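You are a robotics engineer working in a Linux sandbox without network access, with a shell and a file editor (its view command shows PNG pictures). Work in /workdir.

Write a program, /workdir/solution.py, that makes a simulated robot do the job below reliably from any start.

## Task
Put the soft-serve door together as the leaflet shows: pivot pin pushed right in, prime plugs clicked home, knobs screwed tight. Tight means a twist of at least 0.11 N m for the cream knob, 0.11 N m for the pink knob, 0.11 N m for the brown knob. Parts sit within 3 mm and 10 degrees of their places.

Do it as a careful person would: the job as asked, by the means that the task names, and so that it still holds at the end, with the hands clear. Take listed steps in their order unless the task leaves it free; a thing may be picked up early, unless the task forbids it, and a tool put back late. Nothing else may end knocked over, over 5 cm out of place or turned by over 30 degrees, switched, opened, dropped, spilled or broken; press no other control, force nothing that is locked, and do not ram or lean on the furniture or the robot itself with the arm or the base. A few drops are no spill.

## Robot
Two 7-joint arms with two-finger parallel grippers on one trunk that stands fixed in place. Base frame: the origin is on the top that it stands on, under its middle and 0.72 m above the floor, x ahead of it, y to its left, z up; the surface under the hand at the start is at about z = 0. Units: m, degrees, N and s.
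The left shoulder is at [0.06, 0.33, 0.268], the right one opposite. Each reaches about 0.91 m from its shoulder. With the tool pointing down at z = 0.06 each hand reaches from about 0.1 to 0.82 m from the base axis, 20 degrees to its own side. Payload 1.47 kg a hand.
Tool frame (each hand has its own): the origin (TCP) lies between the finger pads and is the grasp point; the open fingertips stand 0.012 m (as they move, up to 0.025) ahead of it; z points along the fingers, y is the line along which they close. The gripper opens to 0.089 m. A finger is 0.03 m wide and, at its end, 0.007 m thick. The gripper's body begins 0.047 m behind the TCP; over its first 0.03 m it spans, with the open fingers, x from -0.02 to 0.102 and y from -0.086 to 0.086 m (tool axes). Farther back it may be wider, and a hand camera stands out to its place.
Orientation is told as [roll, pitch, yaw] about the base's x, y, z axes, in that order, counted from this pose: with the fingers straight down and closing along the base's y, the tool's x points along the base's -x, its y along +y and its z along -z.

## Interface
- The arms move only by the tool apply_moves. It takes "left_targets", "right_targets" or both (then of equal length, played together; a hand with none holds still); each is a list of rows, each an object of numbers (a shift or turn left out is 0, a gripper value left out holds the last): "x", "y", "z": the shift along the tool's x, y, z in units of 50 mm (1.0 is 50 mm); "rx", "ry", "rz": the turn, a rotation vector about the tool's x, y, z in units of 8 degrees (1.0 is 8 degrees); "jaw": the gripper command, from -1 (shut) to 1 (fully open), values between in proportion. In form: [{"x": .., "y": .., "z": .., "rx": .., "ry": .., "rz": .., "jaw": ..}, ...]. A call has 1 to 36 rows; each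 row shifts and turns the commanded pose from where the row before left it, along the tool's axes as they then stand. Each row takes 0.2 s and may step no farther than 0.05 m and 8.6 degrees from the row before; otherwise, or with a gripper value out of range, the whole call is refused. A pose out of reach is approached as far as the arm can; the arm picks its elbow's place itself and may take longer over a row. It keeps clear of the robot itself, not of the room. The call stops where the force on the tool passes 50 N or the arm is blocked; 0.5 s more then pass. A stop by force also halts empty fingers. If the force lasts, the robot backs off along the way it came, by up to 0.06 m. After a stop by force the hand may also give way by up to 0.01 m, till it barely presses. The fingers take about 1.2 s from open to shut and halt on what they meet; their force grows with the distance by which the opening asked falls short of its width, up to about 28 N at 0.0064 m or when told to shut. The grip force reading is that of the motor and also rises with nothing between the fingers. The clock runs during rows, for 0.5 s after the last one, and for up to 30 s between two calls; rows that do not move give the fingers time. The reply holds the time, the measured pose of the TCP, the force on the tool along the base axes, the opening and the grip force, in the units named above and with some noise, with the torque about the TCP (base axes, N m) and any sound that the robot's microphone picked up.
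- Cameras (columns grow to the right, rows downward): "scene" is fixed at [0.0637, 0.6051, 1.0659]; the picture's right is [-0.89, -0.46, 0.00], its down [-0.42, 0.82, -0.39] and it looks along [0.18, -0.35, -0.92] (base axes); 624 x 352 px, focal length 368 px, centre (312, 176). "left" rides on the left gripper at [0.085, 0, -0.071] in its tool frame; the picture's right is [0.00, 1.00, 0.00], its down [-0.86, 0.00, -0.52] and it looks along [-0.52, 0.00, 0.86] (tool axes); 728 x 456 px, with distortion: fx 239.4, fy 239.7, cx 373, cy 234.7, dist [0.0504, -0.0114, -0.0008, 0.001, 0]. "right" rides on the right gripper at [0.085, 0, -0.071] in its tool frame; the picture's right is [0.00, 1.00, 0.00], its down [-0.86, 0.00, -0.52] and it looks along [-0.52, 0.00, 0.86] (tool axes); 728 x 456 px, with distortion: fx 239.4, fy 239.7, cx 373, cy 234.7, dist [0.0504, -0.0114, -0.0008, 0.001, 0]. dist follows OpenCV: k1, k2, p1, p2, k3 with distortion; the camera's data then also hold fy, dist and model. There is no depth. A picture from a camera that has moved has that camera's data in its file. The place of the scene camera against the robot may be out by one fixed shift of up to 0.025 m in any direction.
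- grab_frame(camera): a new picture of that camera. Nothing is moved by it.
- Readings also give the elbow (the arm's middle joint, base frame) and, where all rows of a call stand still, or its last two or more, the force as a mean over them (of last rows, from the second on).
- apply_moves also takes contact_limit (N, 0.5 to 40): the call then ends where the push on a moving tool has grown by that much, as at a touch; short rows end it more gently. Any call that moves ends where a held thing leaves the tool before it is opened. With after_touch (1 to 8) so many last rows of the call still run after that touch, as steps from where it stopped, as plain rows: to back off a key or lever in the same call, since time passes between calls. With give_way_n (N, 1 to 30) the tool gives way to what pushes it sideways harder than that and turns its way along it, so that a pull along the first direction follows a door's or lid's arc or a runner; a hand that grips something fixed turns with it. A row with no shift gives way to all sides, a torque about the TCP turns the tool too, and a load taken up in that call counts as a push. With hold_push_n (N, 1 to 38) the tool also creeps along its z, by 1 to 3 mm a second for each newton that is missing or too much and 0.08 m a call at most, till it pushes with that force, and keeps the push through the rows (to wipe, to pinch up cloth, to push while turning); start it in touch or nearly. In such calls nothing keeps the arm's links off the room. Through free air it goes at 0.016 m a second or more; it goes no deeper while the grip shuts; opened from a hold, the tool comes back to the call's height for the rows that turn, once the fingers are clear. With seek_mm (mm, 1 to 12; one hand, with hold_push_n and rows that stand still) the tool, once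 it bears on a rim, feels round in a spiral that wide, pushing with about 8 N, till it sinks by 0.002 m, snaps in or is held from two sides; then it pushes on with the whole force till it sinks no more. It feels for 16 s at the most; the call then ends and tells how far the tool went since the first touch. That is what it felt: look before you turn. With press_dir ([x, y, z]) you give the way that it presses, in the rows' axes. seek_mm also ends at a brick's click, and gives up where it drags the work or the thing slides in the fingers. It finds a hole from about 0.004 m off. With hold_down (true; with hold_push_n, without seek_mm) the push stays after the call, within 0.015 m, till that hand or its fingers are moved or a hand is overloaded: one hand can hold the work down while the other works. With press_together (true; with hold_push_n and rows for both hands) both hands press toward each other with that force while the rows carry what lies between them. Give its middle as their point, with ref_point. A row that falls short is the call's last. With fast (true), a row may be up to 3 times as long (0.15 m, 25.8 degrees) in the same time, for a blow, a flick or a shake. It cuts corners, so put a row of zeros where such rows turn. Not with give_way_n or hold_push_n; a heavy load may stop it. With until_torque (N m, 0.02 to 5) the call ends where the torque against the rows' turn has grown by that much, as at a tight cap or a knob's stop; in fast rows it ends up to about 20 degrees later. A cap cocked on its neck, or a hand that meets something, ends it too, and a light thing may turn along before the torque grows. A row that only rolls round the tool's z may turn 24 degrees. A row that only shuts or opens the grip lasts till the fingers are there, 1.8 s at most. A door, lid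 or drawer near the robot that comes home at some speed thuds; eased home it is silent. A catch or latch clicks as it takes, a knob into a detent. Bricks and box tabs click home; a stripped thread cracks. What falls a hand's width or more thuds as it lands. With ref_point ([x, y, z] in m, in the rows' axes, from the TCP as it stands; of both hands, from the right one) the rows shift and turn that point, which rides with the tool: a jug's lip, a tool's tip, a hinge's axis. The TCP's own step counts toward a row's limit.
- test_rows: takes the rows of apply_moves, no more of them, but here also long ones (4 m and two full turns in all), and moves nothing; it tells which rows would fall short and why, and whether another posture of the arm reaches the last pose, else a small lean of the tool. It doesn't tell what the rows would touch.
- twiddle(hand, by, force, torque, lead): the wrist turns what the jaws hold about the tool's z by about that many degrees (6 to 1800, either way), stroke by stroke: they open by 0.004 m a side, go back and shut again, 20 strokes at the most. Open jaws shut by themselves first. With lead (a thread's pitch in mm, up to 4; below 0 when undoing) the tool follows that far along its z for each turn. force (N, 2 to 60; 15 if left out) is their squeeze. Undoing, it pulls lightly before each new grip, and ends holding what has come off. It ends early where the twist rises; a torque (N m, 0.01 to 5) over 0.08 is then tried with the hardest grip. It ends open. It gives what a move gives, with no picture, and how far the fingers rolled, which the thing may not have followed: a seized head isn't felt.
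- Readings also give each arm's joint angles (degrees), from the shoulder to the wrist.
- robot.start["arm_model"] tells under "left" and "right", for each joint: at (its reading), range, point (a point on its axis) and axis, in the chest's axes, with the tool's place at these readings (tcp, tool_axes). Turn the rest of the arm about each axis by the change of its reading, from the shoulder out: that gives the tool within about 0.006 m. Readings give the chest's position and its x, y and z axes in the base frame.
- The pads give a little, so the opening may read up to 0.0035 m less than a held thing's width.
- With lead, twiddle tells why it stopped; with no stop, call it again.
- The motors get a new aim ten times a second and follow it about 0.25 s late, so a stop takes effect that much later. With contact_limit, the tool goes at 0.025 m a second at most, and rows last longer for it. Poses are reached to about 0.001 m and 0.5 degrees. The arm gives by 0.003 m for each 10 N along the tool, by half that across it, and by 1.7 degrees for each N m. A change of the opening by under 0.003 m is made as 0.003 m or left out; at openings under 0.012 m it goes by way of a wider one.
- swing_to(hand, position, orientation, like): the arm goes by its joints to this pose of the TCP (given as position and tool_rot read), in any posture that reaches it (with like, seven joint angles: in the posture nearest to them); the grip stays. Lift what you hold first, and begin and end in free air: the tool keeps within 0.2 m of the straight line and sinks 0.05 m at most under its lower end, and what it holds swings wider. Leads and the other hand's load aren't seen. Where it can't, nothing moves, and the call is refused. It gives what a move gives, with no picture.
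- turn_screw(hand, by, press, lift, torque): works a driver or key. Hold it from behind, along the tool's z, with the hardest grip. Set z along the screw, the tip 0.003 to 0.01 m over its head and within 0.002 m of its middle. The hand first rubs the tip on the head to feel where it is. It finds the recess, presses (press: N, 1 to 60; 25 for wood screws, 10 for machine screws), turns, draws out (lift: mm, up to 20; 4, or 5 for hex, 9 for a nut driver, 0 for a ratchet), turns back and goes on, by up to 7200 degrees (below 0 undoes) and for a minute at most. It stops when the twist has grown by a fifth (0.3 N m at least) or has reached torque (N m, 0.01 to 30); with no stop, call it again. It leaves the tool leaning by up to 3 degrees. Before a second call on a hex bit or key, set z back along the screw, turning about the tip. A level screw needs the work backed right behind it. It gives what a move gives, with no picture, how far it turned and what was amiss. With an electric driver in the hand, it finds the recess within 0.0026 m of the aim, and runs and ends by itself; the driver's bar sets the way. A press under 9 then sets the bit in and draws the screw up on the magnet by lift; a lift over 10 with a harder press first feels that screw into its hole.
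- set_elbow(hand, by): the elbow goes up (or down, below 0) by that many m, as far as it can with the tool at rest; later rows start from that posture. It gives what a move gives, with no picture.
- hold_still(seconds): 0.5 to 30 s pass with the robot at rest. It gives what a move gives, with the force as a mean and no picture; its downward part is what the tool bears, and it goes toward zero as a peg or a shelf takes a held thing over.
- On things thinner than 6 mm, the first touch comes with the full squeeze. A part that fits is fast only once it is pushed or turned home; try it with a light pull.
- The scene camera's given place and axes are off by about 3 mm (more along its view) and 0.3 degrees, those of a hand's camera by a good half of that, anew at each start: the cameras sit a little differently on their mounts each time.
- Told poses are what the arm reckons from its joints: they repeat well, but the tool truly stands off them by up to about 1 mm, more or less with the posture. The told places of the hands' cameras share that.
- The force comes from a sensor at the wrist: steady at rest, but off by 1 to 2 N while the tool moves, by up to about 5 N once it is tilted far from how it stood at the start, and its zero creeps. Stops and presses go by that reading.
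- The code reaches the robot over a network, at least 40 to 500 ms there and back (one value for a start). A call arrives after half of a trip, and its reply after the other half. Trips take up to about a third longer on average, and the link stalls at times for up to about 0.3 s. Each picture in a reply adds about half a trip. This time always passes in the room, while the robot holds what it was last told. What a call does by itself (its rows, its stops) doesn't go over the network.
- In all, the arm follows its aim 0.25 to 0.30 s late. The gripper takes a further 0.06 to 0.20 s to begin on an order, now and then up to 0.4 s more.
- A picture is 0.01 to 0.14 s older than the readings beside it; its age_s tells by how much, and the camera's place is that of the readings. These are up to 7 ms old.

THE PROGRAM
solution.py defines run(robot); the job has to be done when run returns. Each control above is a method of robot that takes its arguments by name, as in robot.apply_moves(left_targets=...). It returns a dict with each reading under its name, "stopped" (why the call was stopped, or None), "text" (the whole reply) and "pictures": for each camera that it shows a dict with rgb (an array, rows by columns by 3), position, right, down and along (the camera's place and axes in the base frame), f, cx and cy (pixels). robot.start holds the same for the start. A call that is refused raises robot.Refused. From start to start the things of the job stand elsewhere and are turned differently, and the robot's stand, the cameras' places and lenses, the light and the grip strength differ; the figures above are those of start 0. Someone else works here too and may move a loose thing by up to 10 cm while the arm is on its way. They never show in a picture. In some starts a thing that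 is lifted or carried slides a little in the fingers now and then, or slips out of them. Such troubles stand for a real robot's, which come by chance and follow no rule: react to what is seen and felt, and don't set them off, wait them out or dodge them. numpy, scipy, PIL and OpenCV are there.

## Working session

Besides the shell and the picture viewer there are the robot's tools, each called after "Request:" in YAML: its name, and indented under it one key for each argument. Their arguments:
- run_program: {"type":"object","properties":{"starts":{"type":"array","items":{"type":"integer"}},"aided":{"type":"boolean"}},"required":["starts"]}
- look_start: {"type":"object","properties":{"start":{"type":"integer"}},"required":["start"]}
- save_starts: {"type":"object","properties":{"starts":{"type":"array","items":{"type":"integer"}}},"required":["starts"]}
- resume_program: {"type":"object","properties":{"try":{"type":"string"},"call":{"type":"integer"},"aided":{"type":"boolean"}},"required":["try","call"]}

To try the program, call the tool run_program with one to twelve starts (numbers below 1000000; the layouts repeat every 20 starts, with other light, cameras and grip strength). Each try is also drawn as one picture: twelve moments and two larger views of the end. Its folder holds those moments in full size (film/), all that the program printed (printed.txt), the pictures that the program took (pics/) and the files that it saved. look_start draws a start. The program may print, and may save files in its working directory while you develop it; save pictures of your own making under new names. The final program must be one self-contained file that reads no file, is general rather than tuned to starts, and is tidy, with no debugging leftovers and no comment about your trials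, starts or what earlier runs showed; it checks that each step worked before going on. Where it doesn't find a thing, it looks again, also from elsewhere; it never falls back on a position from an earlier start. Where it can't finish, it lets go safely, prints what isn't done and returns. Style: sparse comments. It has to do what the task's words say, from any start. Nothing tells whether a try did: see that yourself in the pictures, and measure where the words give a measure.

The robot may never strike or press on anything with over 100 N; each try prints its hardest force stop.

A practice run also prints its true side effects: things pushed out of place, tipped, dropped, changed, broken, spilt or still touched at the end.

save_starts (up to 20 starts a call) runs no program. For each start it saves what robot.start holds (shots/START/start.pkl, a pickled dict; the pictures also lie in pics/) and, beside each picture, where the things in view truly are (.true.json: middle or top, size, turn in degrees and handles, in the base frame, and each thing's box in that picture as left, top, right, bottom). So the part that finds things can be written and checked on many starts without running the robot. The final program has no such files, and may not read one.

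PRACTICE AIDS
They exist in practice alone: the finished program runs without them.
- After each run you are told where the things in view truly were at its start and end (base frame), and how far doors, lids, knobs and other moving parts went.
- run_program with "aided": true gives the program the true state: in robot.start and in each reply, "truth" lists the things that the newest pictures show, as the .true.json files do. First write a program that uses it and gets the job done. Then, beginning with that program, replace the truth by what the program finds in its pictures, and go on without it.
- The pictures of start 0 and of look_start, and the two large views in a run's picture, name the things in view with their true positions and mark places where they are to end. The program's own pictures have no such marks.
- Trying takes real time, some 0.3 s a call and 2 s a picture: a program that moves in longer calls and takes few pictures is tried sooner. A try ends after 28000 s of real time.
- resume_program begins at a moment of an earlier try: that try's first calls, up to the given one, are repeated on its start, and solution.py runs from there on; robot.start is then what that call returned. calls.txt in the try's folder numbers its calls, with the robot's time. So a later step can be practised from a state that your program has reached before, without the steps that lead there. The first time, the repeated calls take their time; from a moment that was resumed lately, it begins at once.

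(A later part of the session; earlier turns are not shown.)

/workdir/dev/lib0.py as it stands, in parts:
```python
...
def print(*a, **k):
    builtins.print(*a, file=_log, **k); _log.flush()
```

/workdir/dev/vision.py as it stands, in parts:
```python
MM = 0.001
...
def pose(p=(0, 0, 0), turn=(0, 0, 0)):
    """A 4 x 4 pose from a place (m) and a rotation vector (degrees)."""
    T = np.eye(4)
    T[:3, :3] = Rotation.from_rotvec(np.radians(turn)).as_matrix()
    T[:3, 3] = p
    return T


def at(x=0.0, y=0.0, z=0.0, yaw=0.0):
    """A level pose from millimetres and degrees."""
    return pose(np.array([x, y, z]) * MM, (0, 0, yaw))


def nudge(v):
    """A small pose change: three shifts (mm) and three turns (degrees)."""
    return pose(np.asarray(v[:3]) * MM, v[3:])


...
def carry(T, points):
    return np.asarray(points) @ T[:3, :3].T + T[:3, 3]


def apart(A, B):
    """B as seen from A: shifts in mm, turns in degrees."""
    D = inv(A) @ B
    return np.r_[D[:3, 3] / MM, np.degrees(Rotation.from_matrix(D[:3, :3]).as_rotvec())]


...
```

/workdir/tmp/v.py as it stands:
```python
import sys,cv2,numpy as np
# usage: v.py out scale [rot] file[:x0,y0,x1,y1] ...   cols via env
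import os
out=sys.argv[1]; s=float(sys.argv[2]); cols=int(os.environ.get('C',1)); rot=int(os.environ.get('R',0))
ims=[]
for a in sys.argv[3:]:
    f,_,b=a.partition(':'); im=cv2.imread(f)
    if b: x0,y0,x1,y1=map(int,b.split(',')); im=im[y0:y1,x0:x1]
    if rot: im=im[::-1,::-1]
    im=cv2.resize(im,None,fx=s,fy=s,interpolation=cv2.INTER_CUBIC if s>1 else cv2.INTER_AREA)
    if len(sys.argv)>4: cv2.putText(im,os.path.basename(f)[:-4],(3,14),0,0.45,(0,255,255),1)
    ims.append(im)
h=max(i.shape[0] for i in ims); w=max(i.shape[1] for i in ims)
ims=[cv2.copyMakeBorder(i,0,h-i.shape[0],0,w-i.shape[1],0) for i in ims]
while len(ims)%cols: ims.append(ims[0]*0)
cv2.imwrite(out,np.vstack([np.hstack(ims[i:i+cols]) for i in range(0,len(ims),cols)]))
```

View /workdir/tmp/a.png

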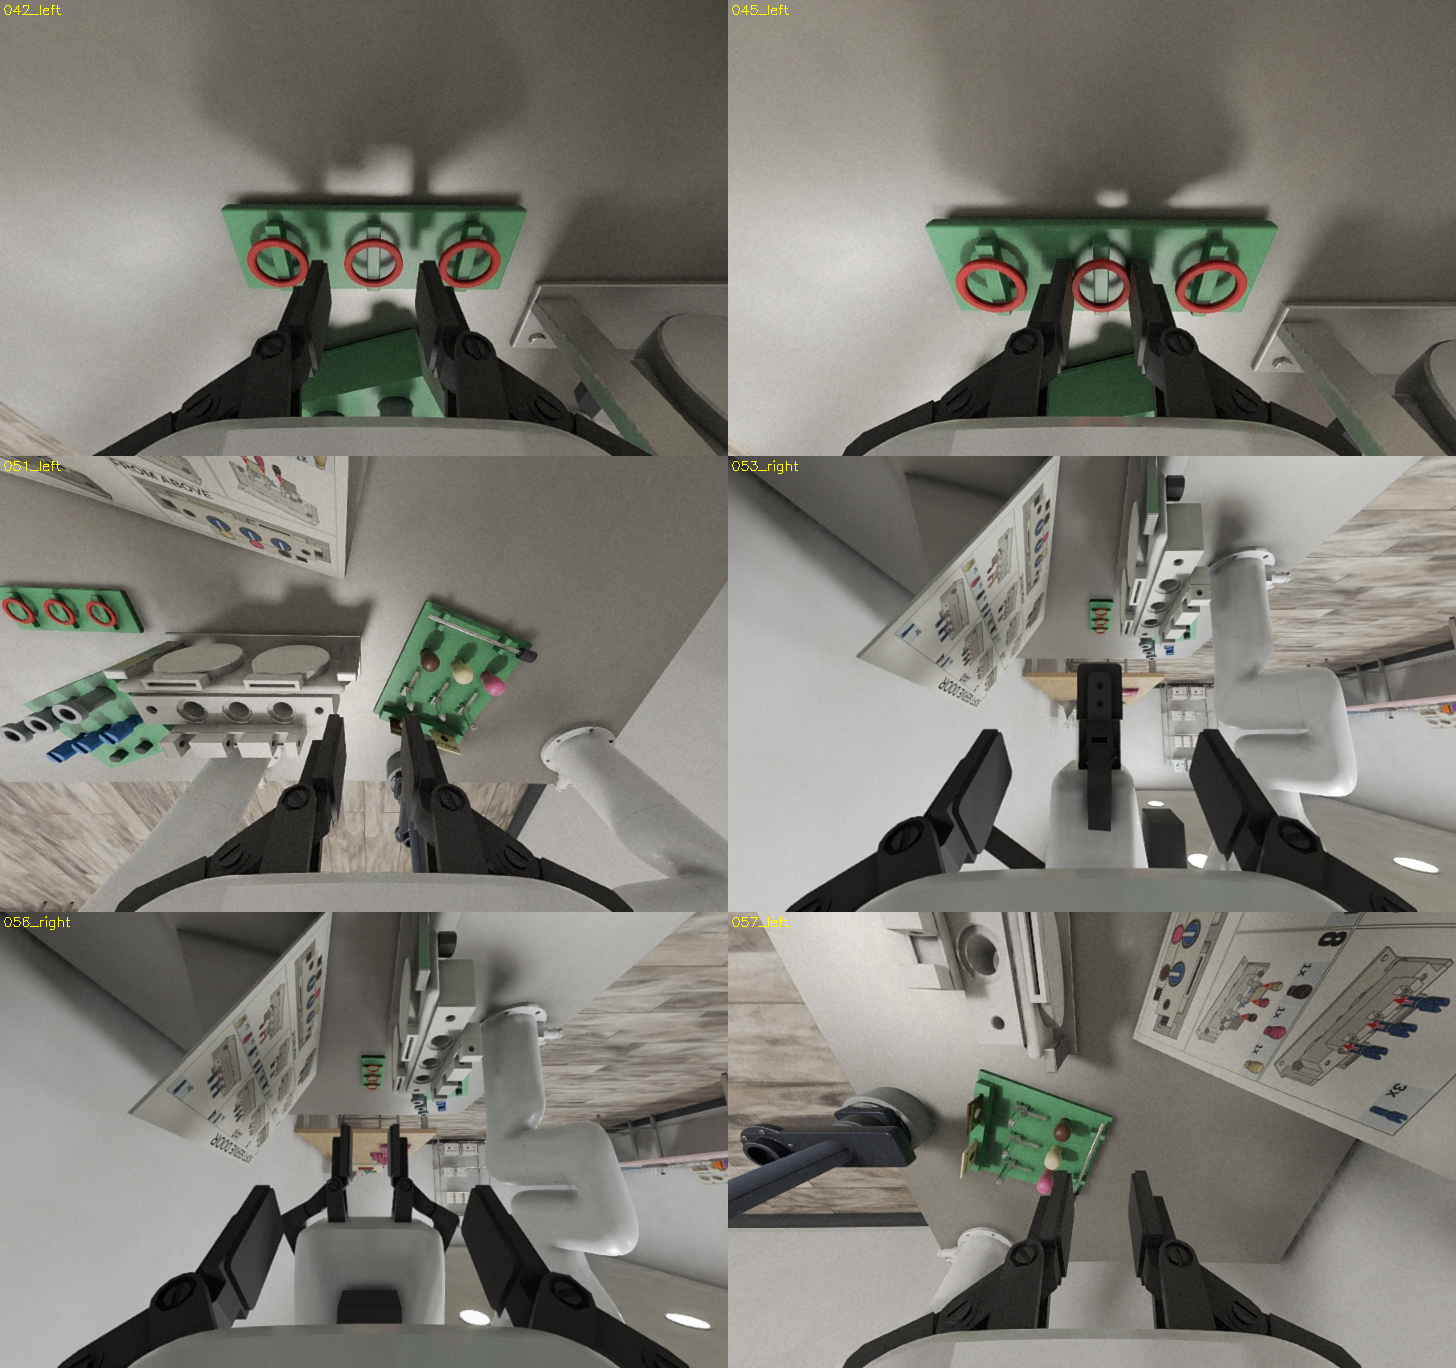

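```bash
cd /workdir && P=runs/008_start0/pics; C=3 python3 tmp/v.py tmp/a.png 1.6 $P/076_left.png:214,130,514,456 $P/081_left.png:214,130,514,456 $P/083_right.png:214,20,514,346 $P/110_left.png:214,130,514,456 $P/113_right.png:214,20,514,346 $P/115_right.png:214,20,514,346 $P/139_left.png:214,130,514,456 $P/141_right.png:214,20,514,346 $P/143_right.png:214,20,514,346
```

```text
(no output)
```

View /workdir/tmp/a.png

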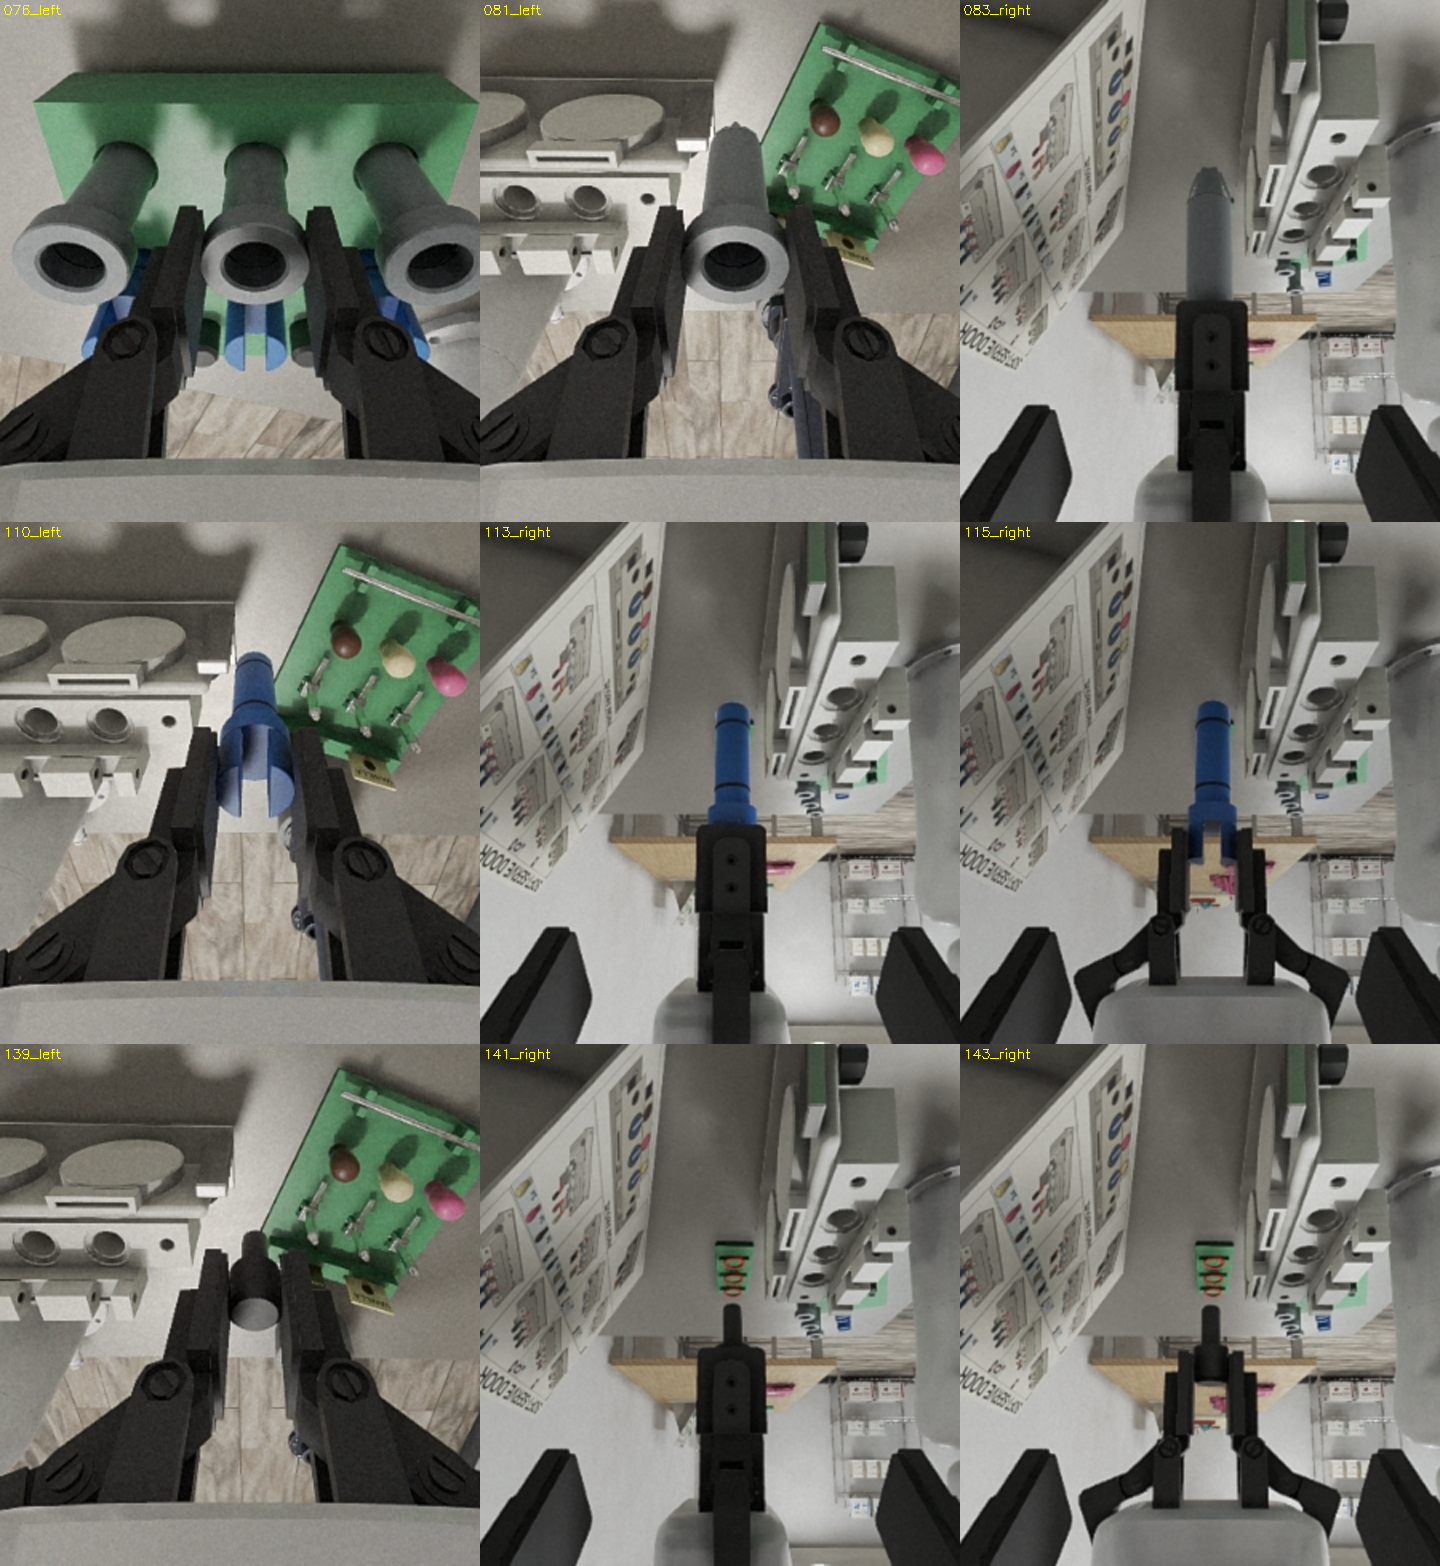

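```bash
cd /workdir && grep -o "stopped in row.*" runs/008_start0/log.txt | cut -c1-400; ls runs/008_start0; cat runs/008_start0/calls.txt | sed -n 55,70p | cut -c1-400; python3 -c "
import json
d=json.load(open('shots/0/pics/000_right.true.json')) if 0 else None
import glob
for f in sorted(glob.glob('shots/0/pics/*.true.json')): print(f); print(open(f).read()[:1500])
"; cat tmp/racks.py
```

```text
stopped in row 1 (left hand): the force on the tool changed by as much as was asked; the commanded pose now lies on the row's line, as far along as the tool got 72.9
calls.txt
film
film.png
log.txt
pics
printed.txt
solution.py
55 80.4 s apply_moves
56 81.8 s apply_moves
57 82.9 s apply_moves
58 83.3 s grab_frame
59 85.2 s apply_moves
60 86.8 s apply_moves
61 87.2 s grab_frame
62 88.5 s apply_moves
63 90.0 s apply_moves
64 93.1 s swing_to
65 93.5 s grab_frame
66 94.8 s swing_to
67 95.1 s grab_frame
68 98.5 s apply_moves
69 98.8 s grab_frame
70 99.3 s grab_frame
shots/0/pics/000_left.true.json
{"time_s": 0.0, "things": [{"name": "spout seal", "centre": [0.327, 0.568, 0.021], "size": [0.034, 0.034, 0.004], "yaw": -91.0, "tilt": 0, "foot_top_z": [0.019, 0.023], "box": [289, 270, 306, 283]}, {"name": "spout liner", "centre": [0.169, 0.601, 0.052], "size": [0.034, 0.034, 0.09], "yaw": -69.0, "tilt": 0, "foot_top_z": [0.007, 0.097], "box": [279, 207, 306, 240]}, {"name": "draw valve", "centre": [0.117, 0.581, 0.048], "size": [0.025, 0.025, 0.082], "yaw": -69.0, "tilt": 0, "foot_top_z": [0.007, 0.089], "box": [262, 180, 289, 205]}, {"name": "draw lever", "centre": [0.22, 0.016, 0.042], "size": [0.016, 0.049, 0.071], "yaw": -111.0, "tilt": 0, "foot_top_z": [0.006, 0.077], "box": [-10, 221, -6, 244]}, {"name": "spout seal", "centre": [0.326, 0.513, 0.021], "size": [0.034, 0.034, 0.004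], "yaw": -91.0, "tilt": 0, "foot_top_z": [0.019, 0.023], "box": [263, 269, 280, 282]}, {"name": "spout liner", "centre": [0.189, 0.55, 0.052], "size": [0.034, 0.034, 0.09], "yaw": -69.0, "tilt": 0, "foot_top_z": [0.007, 0.097], "box": [248, 218, 280, 250]}, {"name": "draw valve", "centre": [0.137, 0.53, 0.048], "size": [0.025, 0.025, 0.082], "yaw": -69.0, "tilt": 0, "foot_top_z": [0.007, 0.089], "box": [230, 191, 259, 217]}, {"name": "draw lever", "centre": [0.2, -0.035, 0.042], "size": [0.016, 0.049, 0.071], "yaw": -111.0, "tilt": 0, "foot_top_z": [0.006, 0.077]}, {"name": "spout seal", "centre": [0.325, 0.458, 0.021], "size": [0.034, 0.034, 0.004], "yaw": -91.0, "tilt": 0, "foot_top_z": [0.
shots/0/pics/000_right.true.json
{"time_s": 0.0, "things": [{"name": "spout seal", "centre": [0.327, 0.568, 0.021], "size": [0.034, 0.034, 0.004], "yaw": -91.0, "tilt": 0, "foot_top_z": [0.019, 0.023], "box": [734, 88, 759, 116]}, {"name": "spout liner", "centre": [0.169, 0.601, 0.052], "size": [0.034, 0.034, 0.09], "yaw": -69.0, "tilt": 0, "foot_top_z": [0.007, 0.097]}, {"name": "draw valve", "centre": [0.117, 0.581, 0.048], "size": [0.025, 0.025, 0.082], "yaw": -69.0, "tilt": 0, "foot_top_z": [0.007, 0.089]}, {"name": "draw lever", "centre": [0.22, 0.016, 0.042], "size": [0.016, 0.049, 0.071], "yaw": -111.0, "tilt": 0, "foot_top_z": [0.006, 0.077], "box": [327, -2, 344, 29]}, {"name": "spout seal", "centre": [0.326, 0.513, 0.021], "size": [0.034, 0.034, 0.004], "yaw": -91.0, "tilt": 0, "foot_top_z": [0.019, 0.023], "box": [694, 87, 728, 116]}, {"name": "spout liner", "centre": [0.189, 0.55, 0.052], "size": [0.034, 0.034, 0.09], "yaw": -69.0, "tilt": 0, "foot_top_z": [0.007, 0.097]}, {"name": "draw valve", "centre": [0.137, 0.53, 0.048], "size": [0.025, 0.025, 0.082], "yaw": -69.0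, "tilt": 0, "foot_top_z": [0.007, 0.089]}, {"name": "draw lever", "centre": [0.2, -0.035, 0.042], "size": [0.016, 0.049, 0.071], "yaw": -111.0, "tilt": 0, "foot_top_z": [0.006, 0.077], "box": [279, -2, 288, 6]}, {"name": "spout seal", "centre": [0.325, 0.458, 0.021], "size": [0.034, 0.034, 0.004], "yaw": -91.0, "tilt": 0, "foot_top_z": [0.019, 0.023], "box": [653, 86, 686, 116]}, {"name": "spout liner", "centre": [0.208, 0.499, 0.
shots/0/pics/000_scene.true.json
{"time_s": 0.0, "things": [{"name": "spout seal", "centre": [0.327, 0.568, 0.021], "size": [0.034, 0.034, 0.004], "yaw": -91.0, "tilt": 0, "foot_top_z": [0.019, 0.023], "box": [224, 272, 237, 285]}, {"name": "spout liner", "centre": [0.169, 0.601, 0.052], "size": [0.034, 0.034, 0.09], "yaw": -69.0, "tilt": 0, "foot_top_z": [0.007, 0.097], "box": [265, 310, 279, 325]}, {"name": "draw valve", "centre": [0.117, 0.581, 0.048], "size": [0.025, 0.025, 0.082], "yaw": -69.0, "tilt": 0, "foot_top_z": [0.007, 0.089], "box": [289, 315, 300, 326]}, {"name": "draw lever", "centre": [0.22, 0.016, 0.042], "size": [0.016, 0.049, 0.071], "yaw": -111.0, "tilt": 0, "foot_top_z": [0.006, 0.077], "box": [344, 131, 357, 145]}, {"name": "spout seal", "centre": [0.326, 0.513, 0.021], "size": [0.034, 0.034, 0.004], "yaw": -91.0, "tilt": 0, "foot_top_z": [0.019, 0.023], "box": [235, 255, 247, 267]}, {"name": "spout liner", "centre": [0.189, 0.55, 0.052], "size": [0.034, 0.034, 0.09], "yaw": -69.0, "tilt": 0, "foot_top_z": [0.007, 0.097], "box": [268, 287, 282, 301]}, {"name": "draw valve", "centre": [0.137, 0.53, 0.048], "size": [0.025, 0.025, 0.082], "yaw": -69.0, "tilt": 0, "foot_top_z": [0.007, 0.089], "box": [292, 292, 302, 303]}, {"name": "draw lever", "centre": [0.2, -0.035, 0.042], "size": [0.016, 0.049, 0.071], "yaw": -111.0, "tilt":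 0, "foot_top_z": [0.006, 0.077]}, {"name": "spout seal", "centre": [0.325, 0.458, 0.021], "size": [0.034, 0.034, 0.004], "yaw": -91.0, "tilt": 0, "foot_top_z": [0
exec(open('tmp/off.py').read())
P='runs/006_start0/pics/'
pd=pickle.load(open('tmp/door2.pkl','rb'))
cal={'left':calof(pd,'L'),'right':calof(pd,'R')}
def run(names,bodies,p,first,show,crop,out,dz):
    V=[fileview(P+n) for n in names]
    def model(p):
        g=type('o',(),p); T=at(g.X,g.Y,dz,g.yaw); b=[(s,T@t,1) for s,t in bodies(g)]
        return [(v,v.eye@cal[v.side],b+[(hand_block(v.opening),v.tool,0)]) for v in V]
    p=freefit(model,p,first,reach=(12,8,5),prior={k:6 for k in first})
    p=freefit(model,p,list(p),reach=(6,4,3,2,1.5))
    return p,draw(model(p),show,2,crop)
def vb(g):
    rack=Shape(6).box(g.x0,g.x1,-g.y,g.y,0,g.top,True)
    liner=Shape(4).lathe((g.lr,7),(g.lr,g.lz0),(g.fr,g.lz0),(g.fr,g.lz1)).ring((0,0,g.lz1),g.fr).ring((0,0,g.lz0),g.fr).ring((0,0,g.lz1),g.li)
    valve=Shape(3).lathe((g.vr0,7),(g.vr0,g.vz0),(g.vr,g.vz1),(g.vr,g.vs)).ring((0,0,g.vz2),g.vr); valve.lathe((g.vr,g.vs),(g.vr,g.vz2)); valve.drums.pop()
    for q in (-1,1): valve.line((-11,q*g.sw,g.vz2),(11,q*g.sw,g.vz2)); valve.line((-11,q*g.sw,g.vs),(11,q*g.sw,g.vs)); valve.solid(-9,9,q*g.sw,q*8,g.vs,g.vz2); valve.solid(-5,5,q*g.sw,q*11.5,g.vs,g.vz2)
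    plug=Shape(3).lathe((g.pr,g.top),(g.pr,g.pz)).ring((0,0,g.pz),g.pr2)
    return [(rack,at())]+[(liner,at(g.lx,y)) for y in (-55,0,55)]+[(valve,at(0,y)) for y in (-55,0,55)]+[(plug,at(g.px,y)) for y in (-g.py,g.py)]
p=dict(X=137,Y=530,yaw=21,x0=-75,x1=80,y=82,top=40,lx=55,lr=11.5,lz0=87,lz1=97,fr=17,li=9,vr0=8,vz0=52,vz1=58,vr=12.5,vz2=89,sw=3.5,vs=73,pr=9,pr2=8,pz=59,px=-50,py=28)
p,a=run([f'{i:03d}_left' for i in (88,91,95,98,102,105,110,113)],vb,p,['X','Y','yaw','x0','x1','y','top'],[0,4,7],(620,420),'',-1.3)
def sb(g):
    rack=Shape(6).box(-g.x,g.x,-g.y,g.y,0,g.top,True)
    for y in (-55,0,55): rack.box(-g.bx,g.bx,y-g.by,y+g.by,g.top,g.bz)
    ring=Shape(3).ring((0,0,g.z),g.r).ring((0,0,g.z),g.ri)
    return [(rack,at())]+[(ring,at(0,y)) for y in (-55,0,55)]
p=dict(X=326,Y=513,yaw=-1,x=30,y=85,top=8,bx=24,by=4,bz=19,z=21,r=17,ri=13)
p,b=run([f'{i:03d}_left' for i in (118,121,125,128,132,135,138)],sb,p,['X','Y','yaw','x','y','top'],[0,2,6],(620,420),'',-1.3)
def lb(g):
    rack=Shape(6).box(g.x0,g.x1,-g.y,g.y,0,g.top,True).box(g.cx-g.rw,g.cx+g.rw,-g.ry,g.ry,g.top,g.rz)
    lever=Shape(3).box(-g.bx,g.bx,-g.by,g.by,6,g.bz).lathe((g.sr,g.bz),(g.sr,g.sz),(g.tr,g.sz),(g.tr,g.tz)).ring((0,0,g.tz),g.tr).ring((0,0,g.sz),g.sr).box(g.bx,g.toe,-g.ty,g.ty,g.tz0,g.tz1)
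    knob=Shape(3).lathe((g.k0,15),(g.k1,22),(g.k2,28),(g.k3,36),(g.k4,44),(g.k5,51),(g.k6,56),(g.k7,60),(g.k8,62.5))
    pin=Shape(4).lathe((g.pr,g.p0),(g.pr,g.p1),(g.hr,g.p1),(g.hr,g.p2)).ring((0,0,g.p1),g.hr).ring((0,0,g.p2),g.hr).ring((0,0,g.p0),g.pr)
    card=Shape(4).box(-g.ct,g.ct,-g.cw,g.cw,20,g.cz)
    return [(rack,at())]+[(lever,at(0,y)) for y in (-55,0,55)]+[(knob,at(g.kx,y)) for y in (-55,0,55)]+[(card,at(g.cx,y)) for y in (-g.cy,g.cy)]+[(pin,at(g.px,0,g.pz)@pose(turn=(90,0,0)))]
p=dict(X=185.6,Y=-29.5,yaw=-21,x0=-70,x1=140,y=85,top=15,cx=-54.5,rw=9,ry=78,rz=32,bx=9,by=8,bz=24,sr=6,sz=66,tr=3.5,tz=77,toe=40,ty=3,tz0=18,tz1=25,kx=70,k0=9,k1=9,k2=8.5,k3=11,k4=12.5,k5=13,k6=12,k7=9.5,k8=5,
 pr=3,p0=-85,p1=71,p2=89,hr=9,ct=1.5,cw=25,cz=70,cy=40,px=125,pz=32)
p,c=run([f'{i:03d}_right' for i in (4,8,12,16,19,24,28,31,35,39,43,47)],lb,p,['X','Y','yaw','x0','x1','y','top','kx','px','cx'],[2,4,5,7,9,11],(620,420),'',-0.2)
sheet(a+b+c,3)
```

```bash
cd /workdir
cat > dev/head.py <<'EOF'
import cv2
import numpy as np
from scipy.spatial.transform import Rotation

EOF
cat > dev/debug.py <<'EOF'
import builtins, pickle
np.set_printoptions(precision=1, suppress=True, linewidth=200)
_log = open('log.txt', 'w')
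def log(*a, **k):
    builtins.print(*a, file=_log, **k); _log.flush()
EOF
cat > dev/hand0.py <<'EOF'
DOWN = pose(turn=(0, 180, 0))


def reach_of_tips(opening):
    return 12 + np.sqrt(55 ** 2 - (opening / 2 - 8.9) ** 2) - 42.04


def raised(T, mm):
    return at(z=mm) @ T


def brief(T):
    return np.r_[T[:3, 3] / MM, Rotation.from_matrix((T @ DOWN)[:3, :3]).as_euler('xyz', degrees=True)]


class Hand:
    def __init__(self, robot, side):
        self.robot, self.side = robot, side
        model = robot.start['arm_model'][side]
        chest = np.array(robot.start['chest position'])
        self.zero, self.range = np.array(model['at']), np.array(model['range'])
        self.pivots = np.array(model['point']) + chest
        self.axes = np.array(model['axis']) / np.linalg.norm(model['axis'], axis=1)[:, None]
        self.rest = pose(np.array(model['tcp']) + chest)
        self.rest[:3, :3] = np.array(model['tool_axes']).T
        self.base = self.pivots[0, :2]
        self.note(robot.start)
        self.aim = self.pose
        self.n = 0

    def note(self, reply, what=None):
        self.pose = pose(reply[self.side + '_position'])
        self.pose[:3, :3] = Rotation.from_euler('xyz', reply[self.side + '_tool_rot'], degrees=True).as_matrix() @ DOWN[:3, :3]
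        self.opening = reply[self.side + '_opening'] / MM
        self.force = np.array(reply[self.side + '_force'])
        self.joints = np.array(reply[self.side + '_joint angles'])
        self.stopped, self.text = reply.get('stopped'), reply.get('text', '')
        if what:
            self.n += 1
            extra = [l for l in self.text.split('\n') if not l.startswith(('left_', 'right_', 'clock', 'chest'))]
            log(f"{reply['clock']:.0f}", what, brief(self.pose), 'w', round(self.opening, 1), reply[self.side + '_grip_force'], 'F', self.force, reply[self.side + '_moment'], 'q', self.joints.round().astype(int), ' | '.join(extra)[:400])

    def chain(self, joints):
        T, points, axes = np.eye(4), [], []
        for p, a, angle in zip(self.pivots, self.axes, joints - self.zero):
            points.append(carry(T, p))
            axes.append(T[:3, :3] @ a)
            T = T @ pose(p, a * angle) @ pose(-p)
        return T @ self.rest, np.array(points), np.array(axes)

    def posture(self, goal):
        out = goal[:2, 3] - self.base
        q = np.array([np.degrees(np.arctan2(out[1], out[0])) * self.axes[0, 2], -10, 0, 110, 0, 80, 0.0])
        q[6] = apart(self.chain(q)[0], goal)[3:] @ (self.rest[:3, :3].T @ self.axes[6])
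        free = [0, 1, 3, 4, 5, 6]
        for _ in range(60):
            T, points, axes = self.chain(q)
            miss = np.r_[goal[:3, 3] - T[:3, 3], 0.3 * T[:3, :3] @ np.radians(apart(T, goal)[3:])]
            if np.linalg.norm(miss) < 2e-4:
                break
            J = np.vstack([np.cross(axes, T[:3, 3] - points).T, 0.3 * axes.T])[:, free]
            step = np.degrees(np.linalg.solve(J.T @ J + 1e-4 * np.eye(6), J.T @ miss))
            q[free] += step * min(1, 15 / np.abs(step).max())
        q[6] = (q[6] + 180) % 360 - 180
        return q

    def swing(self, goal):
        angles = Rotation.from_matrix((goal @ DOWN)[:3, :3]).as_euler('xyz', degrees=True)
        self.note(self.robot.swing_to(hand=self.side, position=goal[:3, 3].tolist(), orientation=angles.tolist(),
                                      like=self.posture(goal).tolist()), 'swing')
        self.aim = self.pose if self.stopped else goal

    def rows(self, start, goal, stride=45):
        d = apart(start, goal)
        n = int(max(np.linalg.norm(d[:3]) / stride, np.linalg.norm(d[3:]) / 8)) + 1
        poses = [start @ nudge(d * i / n) for i in range(n + 1)]
        return [dict(zip(('x', 'y', 'z', 'rx', 'ry', 'rz'), (apart(a, b) / (50, 50, 50, 8, 8, 8)).tolist())) for a, b in zip(poses, poses[1:])]

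    def play(self, rows, **options):
        self.note(self.robot.apply_moves(**{self.side + '_targets': rows}, **options), f'move {options or ""}')

    def move(self, *goals, stride=45, **options):
        start = self.aim
        self.play([row for a, b in zip((start,) + goals, goals) for row in self.rows(a, b, stride)], **options)
        self.aim = goals[-1]
        if self.stopped:
            d = apart(start, goals[-1])
            self.aim = start @ nudge(d * (apart(start, self.pose)[:3] @ d[:3]) / (d[:3] @ d[:3])) if len(goals) == 1 else self.pose
        return not self.stopped

    def jaws(self, width):
        self.play([{'jaw': float(np.clip(width / 44.4 - 1, -1, 1))}])

    def look(self):
        r = self.robot.grab_frame(camera=self.side)
        self.truth = r.get('truth')
        self.n += 1
        log('  picture', self.side)
        return r
EOF
cat > dev/e7.py <<'EOF'
D = at(235.3, 250); V = at(136.9, 530.3, 0, 21); L = at(186.2, -29.2, 0, -21); S = at(326, 513.4, 0, -1)
def T(F, x, y, z, yaw=180): return F @ at(x, y, z, yaw) @ DOWN
def high(G, z=290): return raised(G, z - G[2, 3] / MM)
def travel(a, G, z=290):
    a.move(high(a.aim, z)); a.swing(high(G, z))
def run(robot):
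    a = Hand(robot, 'left'); b = Hand(robot, 'right')
    b.swing(at(300, -450, 330, 90) @ DOWN)
    for y, w in ((55, 26), (0, 22), (-55, 17)):
        log('SEAL', y, w)
        G = T(S, 0, y, 18 + 25); travel(a, G, 220); a.jaws(45); a.move(raised(G, 15)); a.move(G, contact_limit=4)
        a.jaws(w); a.look(); a.move(raised(G, 30)); a.look()
        P = T(D, 0, y, 126 + 25); travel(a, P, 220); a.move(raised(P, 15)); a.look(); a.move(P, contact_limit=4); a.look(); a.jaws(42); a.look(); a.move(raised(P, 40)); a.look()
EOF
cat > mk.sh <<'EOF'
#!/bin/bash
cd /workdir/dev; cat "$@" > ../solution.py
EOF
chmod +x mk.sh; ./mk.sh head.py debug.py vision.py hand0.py e7.py; python3 -c "import ast;ast.parse(open('solution.py').read())"
```

```text
(no output)
```

Request:
run_program:
  starts: [0]
  aided: true

```text
start 0: the program ran to its end; ended at 78 s after 58 calls; force stops 0; side effects: none; picture: runs/009_start0/film.png
truly, at the start (base frame, m): spout seal middle [0.327, 0.568, 0.021], turned -91.0 degrees; spout liner middle [0.169, 0.601, 0.052], turned -69.0 degrees; draw valve middle [0.117, 0.581, 0.048], turned -69.0 degrees; draw lever middle [0.22, 0.016, 0.042], turned -111.0 degrees; spout seal middle [0.326, 0.513, 0.021], turned -91.0 degrees; spout liner middle [0.189, 0.55, 0.052], turned -69.0 degrees; draw valve middle [0.137, 0.53, 0.048], turned -69.0 degrees; draw lever middle [0.2, -0.035, 0.042], turned -111.0 degrees; spout seal middle [0.325, 0.458, 0.021], turned -91.0 degrees; spout liner middle [0.208, 0.499, 0.052], turned -69.0 degrees; draw valve middle [0.157, 0.479, 0.048], turned -69.0 degrees; pivot pin middle [0.302, -0.077, 0.032], turned -7.0 degrees; cream knob middle [0.251, -0.055, 0.039], turned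 -111.0 degrees; pink knob middle [0.232, -0.106, 0.039], turned -111.0 degrees; brown knob middle [0.271, -0.003, 0.039], turned -111.0 degrees; prime plug middle [0.081, 0.538, 0.039], turned -69.0 degrees
truly, at the end (base frame, m): spout seal middle [0.327, 0.569, 0.021], turned -91.0 degrees; spout liner middle [0.169, 0.601, 0.052], turned -69.0 degrees; draw valve middle [0.117, 0.581, 0.048], turned -69.0 degrees; draw lever middle [0.22, 0.016, 0.042], turned -111.0 degrees; spout seal middle [0.235, 0.25, 0.124], turned -90.0 degrees; spout liner middle [0.189, 0.55, 0.052], turned -69.0 degrees; draw valve middle [0.137, 0.53, 0.048], turned -69.0 degrees; draw lever middle [0.2, -0.035, 0.042], turned -111.0 degrees; spout seal middle [0.325, 0.458, 0.021], turned -89.0 degrees; spout liner middle [0.208, 0.499, 0.052], turned -69.0 degrees; draw valve middle [0.157, 0.479, 0.048], turned -69.0 degrees; draw lever middle [0.181, -0.087, 0.042], turned -111.0 degrees; pivot pin middle [0.302, -0.077, 0.032], turned -7.0 degrees; vanilla card middle [0.12, -0.047, 0.045], turned -111.0 degrees; chocolate card middle [0.149, 0.027, 0.045], turned -111.0 degrees; cream knob middle [0.251, -0.055, 0.039], turned -111.0 degrees
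```

```bash
cd /workdir && cut -c1-230 runs/009_start0/log.txt; ls runs/009_start0/pics | grep png | tr '\n' ' '; C=6 python3 tmp/v.py tmp/a.png 1.5 $(for f in runs/009_start0/pics/*left.png; do echo $f:284,200,464,360; done | tail -n 18)
```

```text
5 swing [ 299.8 -449.8  329.9   -0.2   -0.1   90.2] w 88.8 0.1 F [0.  0.  0.1] [0.0, 0.02, 0.0] q [-27 -42   0 135   0  86  63] 
SEAL 55 26
7 move  [ 67.2 731.  220.1   0.   -0.    0. ] w 88.8 0.2 F [ 0.1 -0.2 -0.3] [0.03, 0.02, 0.0] q [-86 -12  -2 132  -1  61  92] left joints allow a turn about the tool's z of: [270.0, -90.0]
11 swing [326.  568.1 220.9   0.   -0.1 179.1] w 88.8 0.0 F [0.2 0.1 0. ] [-0.02, 0.03, 0.0] q [-42 -21   0 139   0  62 -43] 
13 move  [327.  569.  219.8   0.1  -0.1 179.2] w 45.2 0.1 F [ 0.1 -0.2  0. ] [0.03, 0.01, 0.0] q [-42 -21   0 139   0  62 -42] left joints allow a turn about the tool's z of: [140.0, -270.0]
15 move  [327.3 568.9  58.3   0.1  -0.2 179.2] w 45.2 0.1 F [0.  0.1 0.1] [0.0, -0.02, 0.0] q [-40  -2  -2 151   0  30 -42] left joints allow a turn about the tool's z of: [130.0, -210.0]
16 move {'contact_limit': 4} [326.7 568.5  43.3   0.1  -0.1 179.2] w 45.2 0.1 F [ 0.2 -0.1 -0.2] [0.02, 0.02, 0.0] q [-40   1  -2 152   0  27 -43] left joints allow a turn about the tool's z of: [130.0, -210.0]
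18 move  [326.5 568.4  43.1   0.1  -0.1 179.2] w 26.8 1.1 F [0.3 0.2 0. ] [-0.03, 0.04, 0.0] q [-40   1  -2 152   0  27 -43] left joints allow a turn about the tool's z of: [130.0, -210.0]
  picture left
20 move  [326.9 568.4  72.7   0.1  -0.1 179.2] w 26.4 0.0 F [ 0.4 -0.2 -0.3] [0.04, 0.05, 0.0] q [-40  -4  -2 151   0  33 -42] left joints allow a turn about the tool's z of: [130.0, -220.0]
  picture left
22 move  [327.  567.9 220.    0.   -0.  179.2] w 26.4 0.0 F [ 0.   0.  -0.1] [-0.01, 0.0, -0.01] q [-42 -21   1 139   0  62 -43] left joints allow a turn about the tool's z of: [140.0, -270.0]
24 swing [235.3 304.6 219.5  -0.3   0.1 179.7] w 26.4 0.0 F [ 0.5 -0.1  0. ] [0.02, 0.07, -0.01] q [  8 -67   1 164   0  83   8] 
25 move  [235.1 304.6 165.9  -0.2  -0.  179.7] w 26.4 0.1 F [0.1 0.  0.1] [0.01, 0.01, 0.0] q [  8 -67   1 173   0  74   8] left joints allow a turn about the tool's z of: [170.0, -150.0]
  picture left
27 move {'contact_limit': 4} [235.  305.1 150.8  -0.1  -0.  179.7] w 26.4 0.1 F [0.  0.2 0.1] [-0.03, 0.0, 0.0] q [  8 -67   1 175   0  72   8] left joints allow a turn about the tool's z of: [170.0, -160.0]
  picture left
29 move  [235.1 305.  150.9  -0.1   0.  180. ] w 42.4 0.1 F [ 0.1 -0.2  0. ] [0.02, 0.0, 0.0] q [  8 -67   1 175   0  72   8] left joints allow a turn about the tool's z of: [170.0, -160.0]
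  picture left
30 move  [234.9 305.1 190.6  -0.1   0.2 180. ] w 42.4 0.0 F [ 0.4 -0.4  0.2] [0.05, 0.05, 0.01] q [  8 -68   1 169   0  79   8] left joints allow a turn about the tool's z of: [160.0, -150.0]
  picture left
SEAL 0 22
32 move  [234.7 305.1 220.   -0.1   0.1 180. ] w 42.4 0.1 F [0.4 0.  0.1] [-0.01, 0.05, 0.0] q [  8 -67   1 164   0  83   8] left joints allow a turn about the tool's z of: [260.0, -150.0]
34 swing [325.9 513.3 220.1   0.3  -0.2 178.9] w 42.4 0.0 F [ 0.   0.  -0.6] [0.0, -0.01, 0.0] q [-33 -28  -1 145   0  64 -35] 
36 move  [326.  513.5 220.    0.1  -0.1 178.9] w 45.2 0.1 F [-0.1  0.1 -0.2] [-0.01, -0.03, 0.0] q [-33 -28  -1 145  -1  64 -35] left joints allow a turn about the tool's z of: [200.0, -270.0]
37 move  [326.2 513.7  58.6   0.2  -0.2 178.8] w 45.2 0.1 F [0.  0.  0.3] [0.01, -0.01, 0.01] q [-32  -8  -2 158  -1  30 -35] left joints allow a turn about the tool's z of: [140.0, -220.0]
39 move {'contact_limit': 4} [326.  513.7  42.8   0.1  -0.1 178.8] w 45.2 0.0 F [-0.2 -0.1  0.1] [0.02, -0.03, 0.0] q [-32  -5  -3 159   0  26 -36] left joints allow a turn about the tool's z of: [140.0, -210.0]
40 move  [325.9 513.6  43.1   0.1  -0.1 178.8] w 21.2 1.3 F [-0.4 -0.2  0.3] [0.03, -0.05, 0.01] q [-32  -5  -3 159   0  26 -36] left joints allow a turn about the tool's z of: [140.0, -210.0]
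  picture left
42 move  [325.8 513.   72.7   0.1  -0.1 178.8] w 21.2 1.5 F [ 0.2 -0.1 -0.1] [0.01, 0.02, 0.0] q [-32 -11  -3 158  -1  33 -35] left joints allow a turn about the tool's z of: [150.0, -220.0]
  picture left
44 move  [325.6 512.8 219.6   0.    0.  178.9] w 21.2 1.3 F [ 0.2 -0.3  0.3] [0.04, 0.03, 0.0] q [-33 -29  -1 145  -1  63 -35] left joints allow a turn about the tool's z of: [200.0, -270.0]
46 swing [234.8 249.7 220.    0.    0.1 179.9] w 21.2 1.8 F [ 0.  -0.1  0. ] [0.03, -0.01, 0.0] q [ 25 -62   0 162   0  80  25] 
48 move  [235.3 250.1 166.1   0.1  -0.1 179.9] w 21.2 1.6 F [ 0.1 -0.2  0.2] [0.03, 0.01, 0.0] q [ 24 -61   0 171   0  70  24] left joints allow a turn about the tool's z of: [270.0, -150.0]
  picture left
50 move {'contact_limit': 4} [235.3 250.  150.8   0.1  -0.1 179.9] w 21.2 1.9 F [ 0.1 -0.2  0.4] [0.03, 0.01, 0.0] q [ 24 -60   0 173   0  67  24] left joints allow a turn about the tool's z of: [260.0, -170.0]
  picture left
52 move  [235.4 250.  151.    0.2   0.  179.9] w 42.4 0.1 F [0.2 0.  0.2] [0.0, 0.03, 0.0] q [ 24 -61   0 173   0  67  24] left joints allow a turn about the tool's z of: [260.0, -170.0]
  picture left
53 move  [235.1 250.  191.2   0.2   0.1 179.9] w 42.4 0.0 F [ 0.  -0.5 -0.3] [0.07, 0.0, 0.0] q [ 24 -62   0 167   0  75  24] left joints allow a turn about the tool's z of: [270.0, -150.0]
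  picture left
SEAL -55 17
55 move  [235.1 250.2 219.8   0.2   0.  179.9] w 42.4 0.1 F [-0.1 -0.3  0.1] [0.04, -0.03, 0.0] q [ 24 -62   0 162   0  80  24] left joints allow a turn about the tool's z of: [280.0, -160.0]
57 swing [324.5 458.6 219.4   0.2  -0.  178.8] w 42.0 0.1 F [0.2 0.1 0. ] [0.0, 0.01, 0.0] q [-26 -35   0 150   0  66 -27] 
58 move  [324.6 458.1 219.4   0.    0.1 178.8] w 45.2 0.0 F [ 0.2 -0.3  0. ] [0.04, 0.03, 0.0] q [-26 -35   0 150   0  65 -27] left joints allow a turn about the tool's z of: [220.0, -270.0]
60 move  [325.1 458.1  58.6   0.2  -0.1 178.8] w 45.2 0.1 F [-0.1 -0.1  0. ] [0.0, -0.01, 0.0] q [-25 -14  -1 164   0  30 -27] left joints allow a turn about the tool's z of: [190.0, -250.0]
62 move {'contact_limit': 4} [324.8 458.1  43.    0.1   0.1 178.8] w 45.2 0.0 F [-0.1  0.   0. ] [0.0, -0.01, 0.0] q [-25 -10  -1 164   0  25 -27] left joints allow a turn about the tool's z of: [160.0, -210.0]
64 move  [324.9 458.1  43.    0.1   0.1 178.8] w 18.4 2.8 F [0.2 0.  0.3] [0.01, 0.03, 0.0] q [-25 -10  -1 164   0  26 -27] left joints allow a turn about the tool's z of: [190.0, -210.0] | stopped in row 1 (left hand): the held t
  picture left
66 move  [324.5 457.9  73.2   0.1   0.  178.8] w 26.4 0.0 F [ 0.1 -0.1 -0.2] [0.0, 0.01, 0.0] q [-24 -17  -2 164  -1  33 -27] left joints allow a turn about the tool's z of: [190.0, -250.0]
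  picture left
68 move  [324.7 458.7 220.5   0.    0.2 178.8] w 16.8 0.0 F [ 0.3 -0.4  0.2] [0.06, 0.03, 0.0] q [-24 -35  -2 150  -1  66 -26] left joints allow a turn about the tool's z of: [220.0, -270.0]
71 swing [235.1 194.8 220.1  -0.1  -0.  179.7] w 16.8 0.1 F [-0.2 -0.3  0. ] [0.05, -0.04, -0.01] q [ 36 -54   1 159   1  75  36] 
72 move  [ 235.7  194.8  165.7   -0.1   -0.1 -179.8] w 16.8 0.0 F [-0.1 -0.3  0.1] [0.04, -0.02, 0.0] q [ 36 -51   2 167   2  64  36] left joints allow a turn about the tool's z of: [280.0, -190.0]
  picture left
74 move {'contact_limit': 4} [ 235.2  195.   151.1   -0.1   -0.1 -179.8] w 16.8 0.1 F [ 0.2 -0.3  0.2] [0.04, 0.02, 0.0] q [ 36 -50   2 169   2  61  36] left joints allow a turn about the tool's z of: [280.0, -190.0]
  picture left
76 move  [ 235.1  195.   151.3    0.    -0.1 -179.8] w 41.6 0.0 F [0.  0.1 0.1] [-0.01, -0.01, 0.0] q [ 36 -50   2 169   2  61  36] left joints allow a turn about the tool's z of: [280.0, -190.0]
  picture left
78 move  [ 234.8  195.4  190.3    0.     0.  -179.8] w 41.6 0.1 F [ 0.1  0.1 -0.5] [-0.01, 0.01, 0.0] q [ 35 -53   2 164   2  69  36] left joints allow a turn about the tool's z of: [280.0, -190.0]
  picture left
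000_left.png 000_right.png 000_scene.png 010_left.png 013_left.png 018_left.png 020_left.png 023_left.png 025_left.png 033_left.png 036_left.png 041_left.png 043_left.png 046_left.png 048_left.png 057_left.png 059_left.png 064_left.png 066_left.png 069_left.png 071_left.png 
```

View /workdir/tmp/a.png

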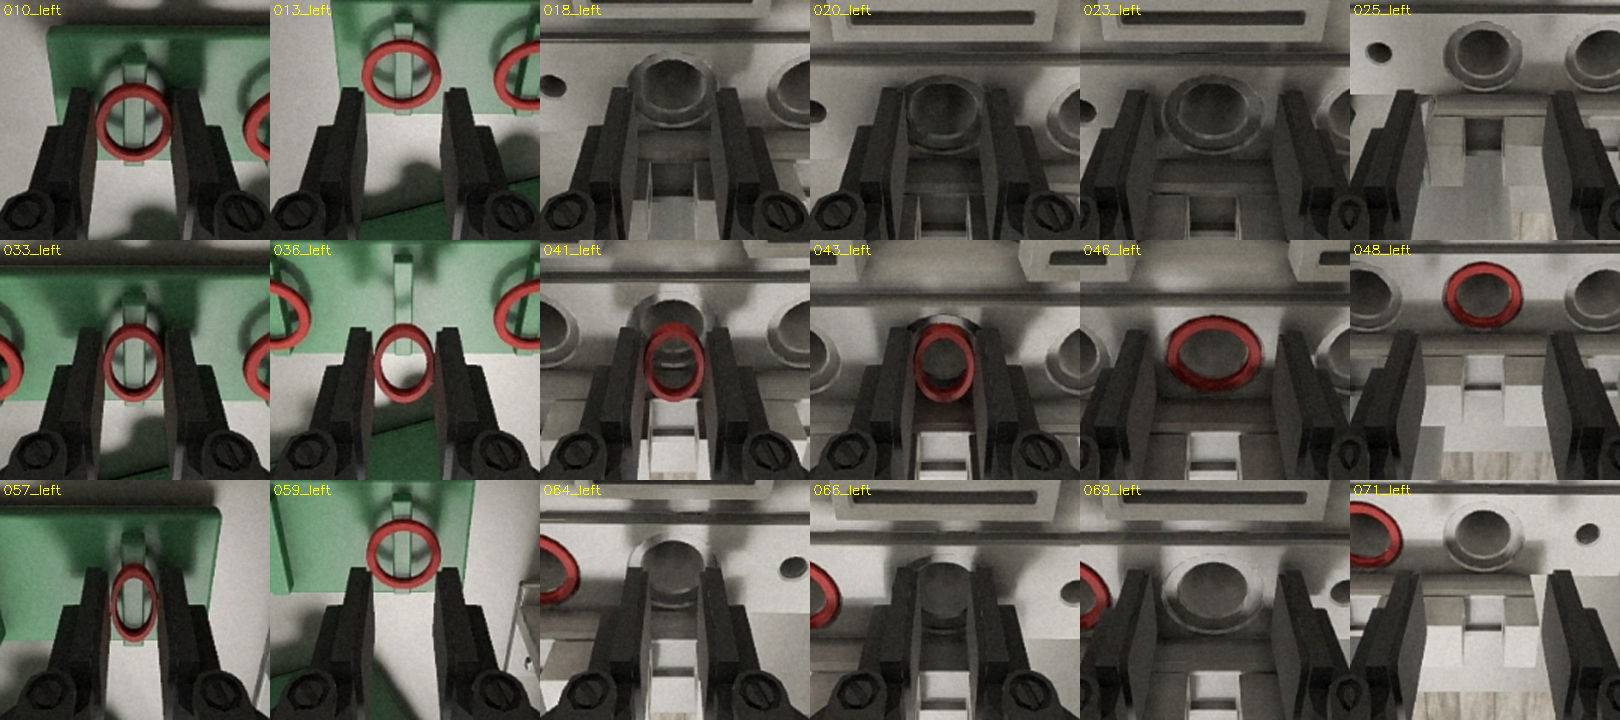

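```bash
cd /workdir && grep -o "stopped in row.*" runs/009_start0/log.txt | cut -c1-400; sed -i "s/if not l.startswith(('left_', 'right_', 'clock', 'chest'))/if not l.startswith(('left_', 'right_', 'clock', 'chest', 'left joints', 'right joints'))/" dev/hand0.py
cat > dev/e8.py <<'EOF'
D = at(235.3, 250); V = at(136.9, 530.3, 0, 21); L = at(186.2, -29.2, 0, -21); S = at(326, 513.4, 0, -1)
def T(F, x, y, z, yaw=180): return F @ at(x, y, z, yaw) @ DOWN
def high(G, z=290): return raised(G, z - G[2, 3] / MM)
def travel(a, G, z=290):
    a.move(high(a.aim, z)); a.swing(high(G, z))
def run(robot):
    a = Hand(robot, 'left'); b = Hand(robot, 'right')
    b.swing(at(300, -450, 330, 90) @ DOWN)
    for y, tz in ((55, 18), (0, 16), (-55, 13.5)):
        G = T(S, 0, y, tz + 25); travel(a, G, 220); a.jaws(45); a.move(raised(G, 15))
        for w in (29, 26, 24, 22, 20, 18, 15):
            a.move(G, contact_limit=4); a.jaws(w); g = (a.opening, a.stopped); a.move(raised(G, 30)); s = a.stopped; a.look()
            z = [t['centre'] for t in a.truth if t['name'] == 'spout seal']
            log('RESULT', tz, w, g, s, z)
            a.move(raised(G, 8)); a.move(raised(G, 0.5), contact_limit=3); a.jaws(45); a.move(raised(G, 15))
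EOF
./mk.sh head.py debug.py vision.py hand0.py e8.py
```

```text
stopped in row 1 (left hand): the held thing left the tool; the commanded pose is now the measured one
```

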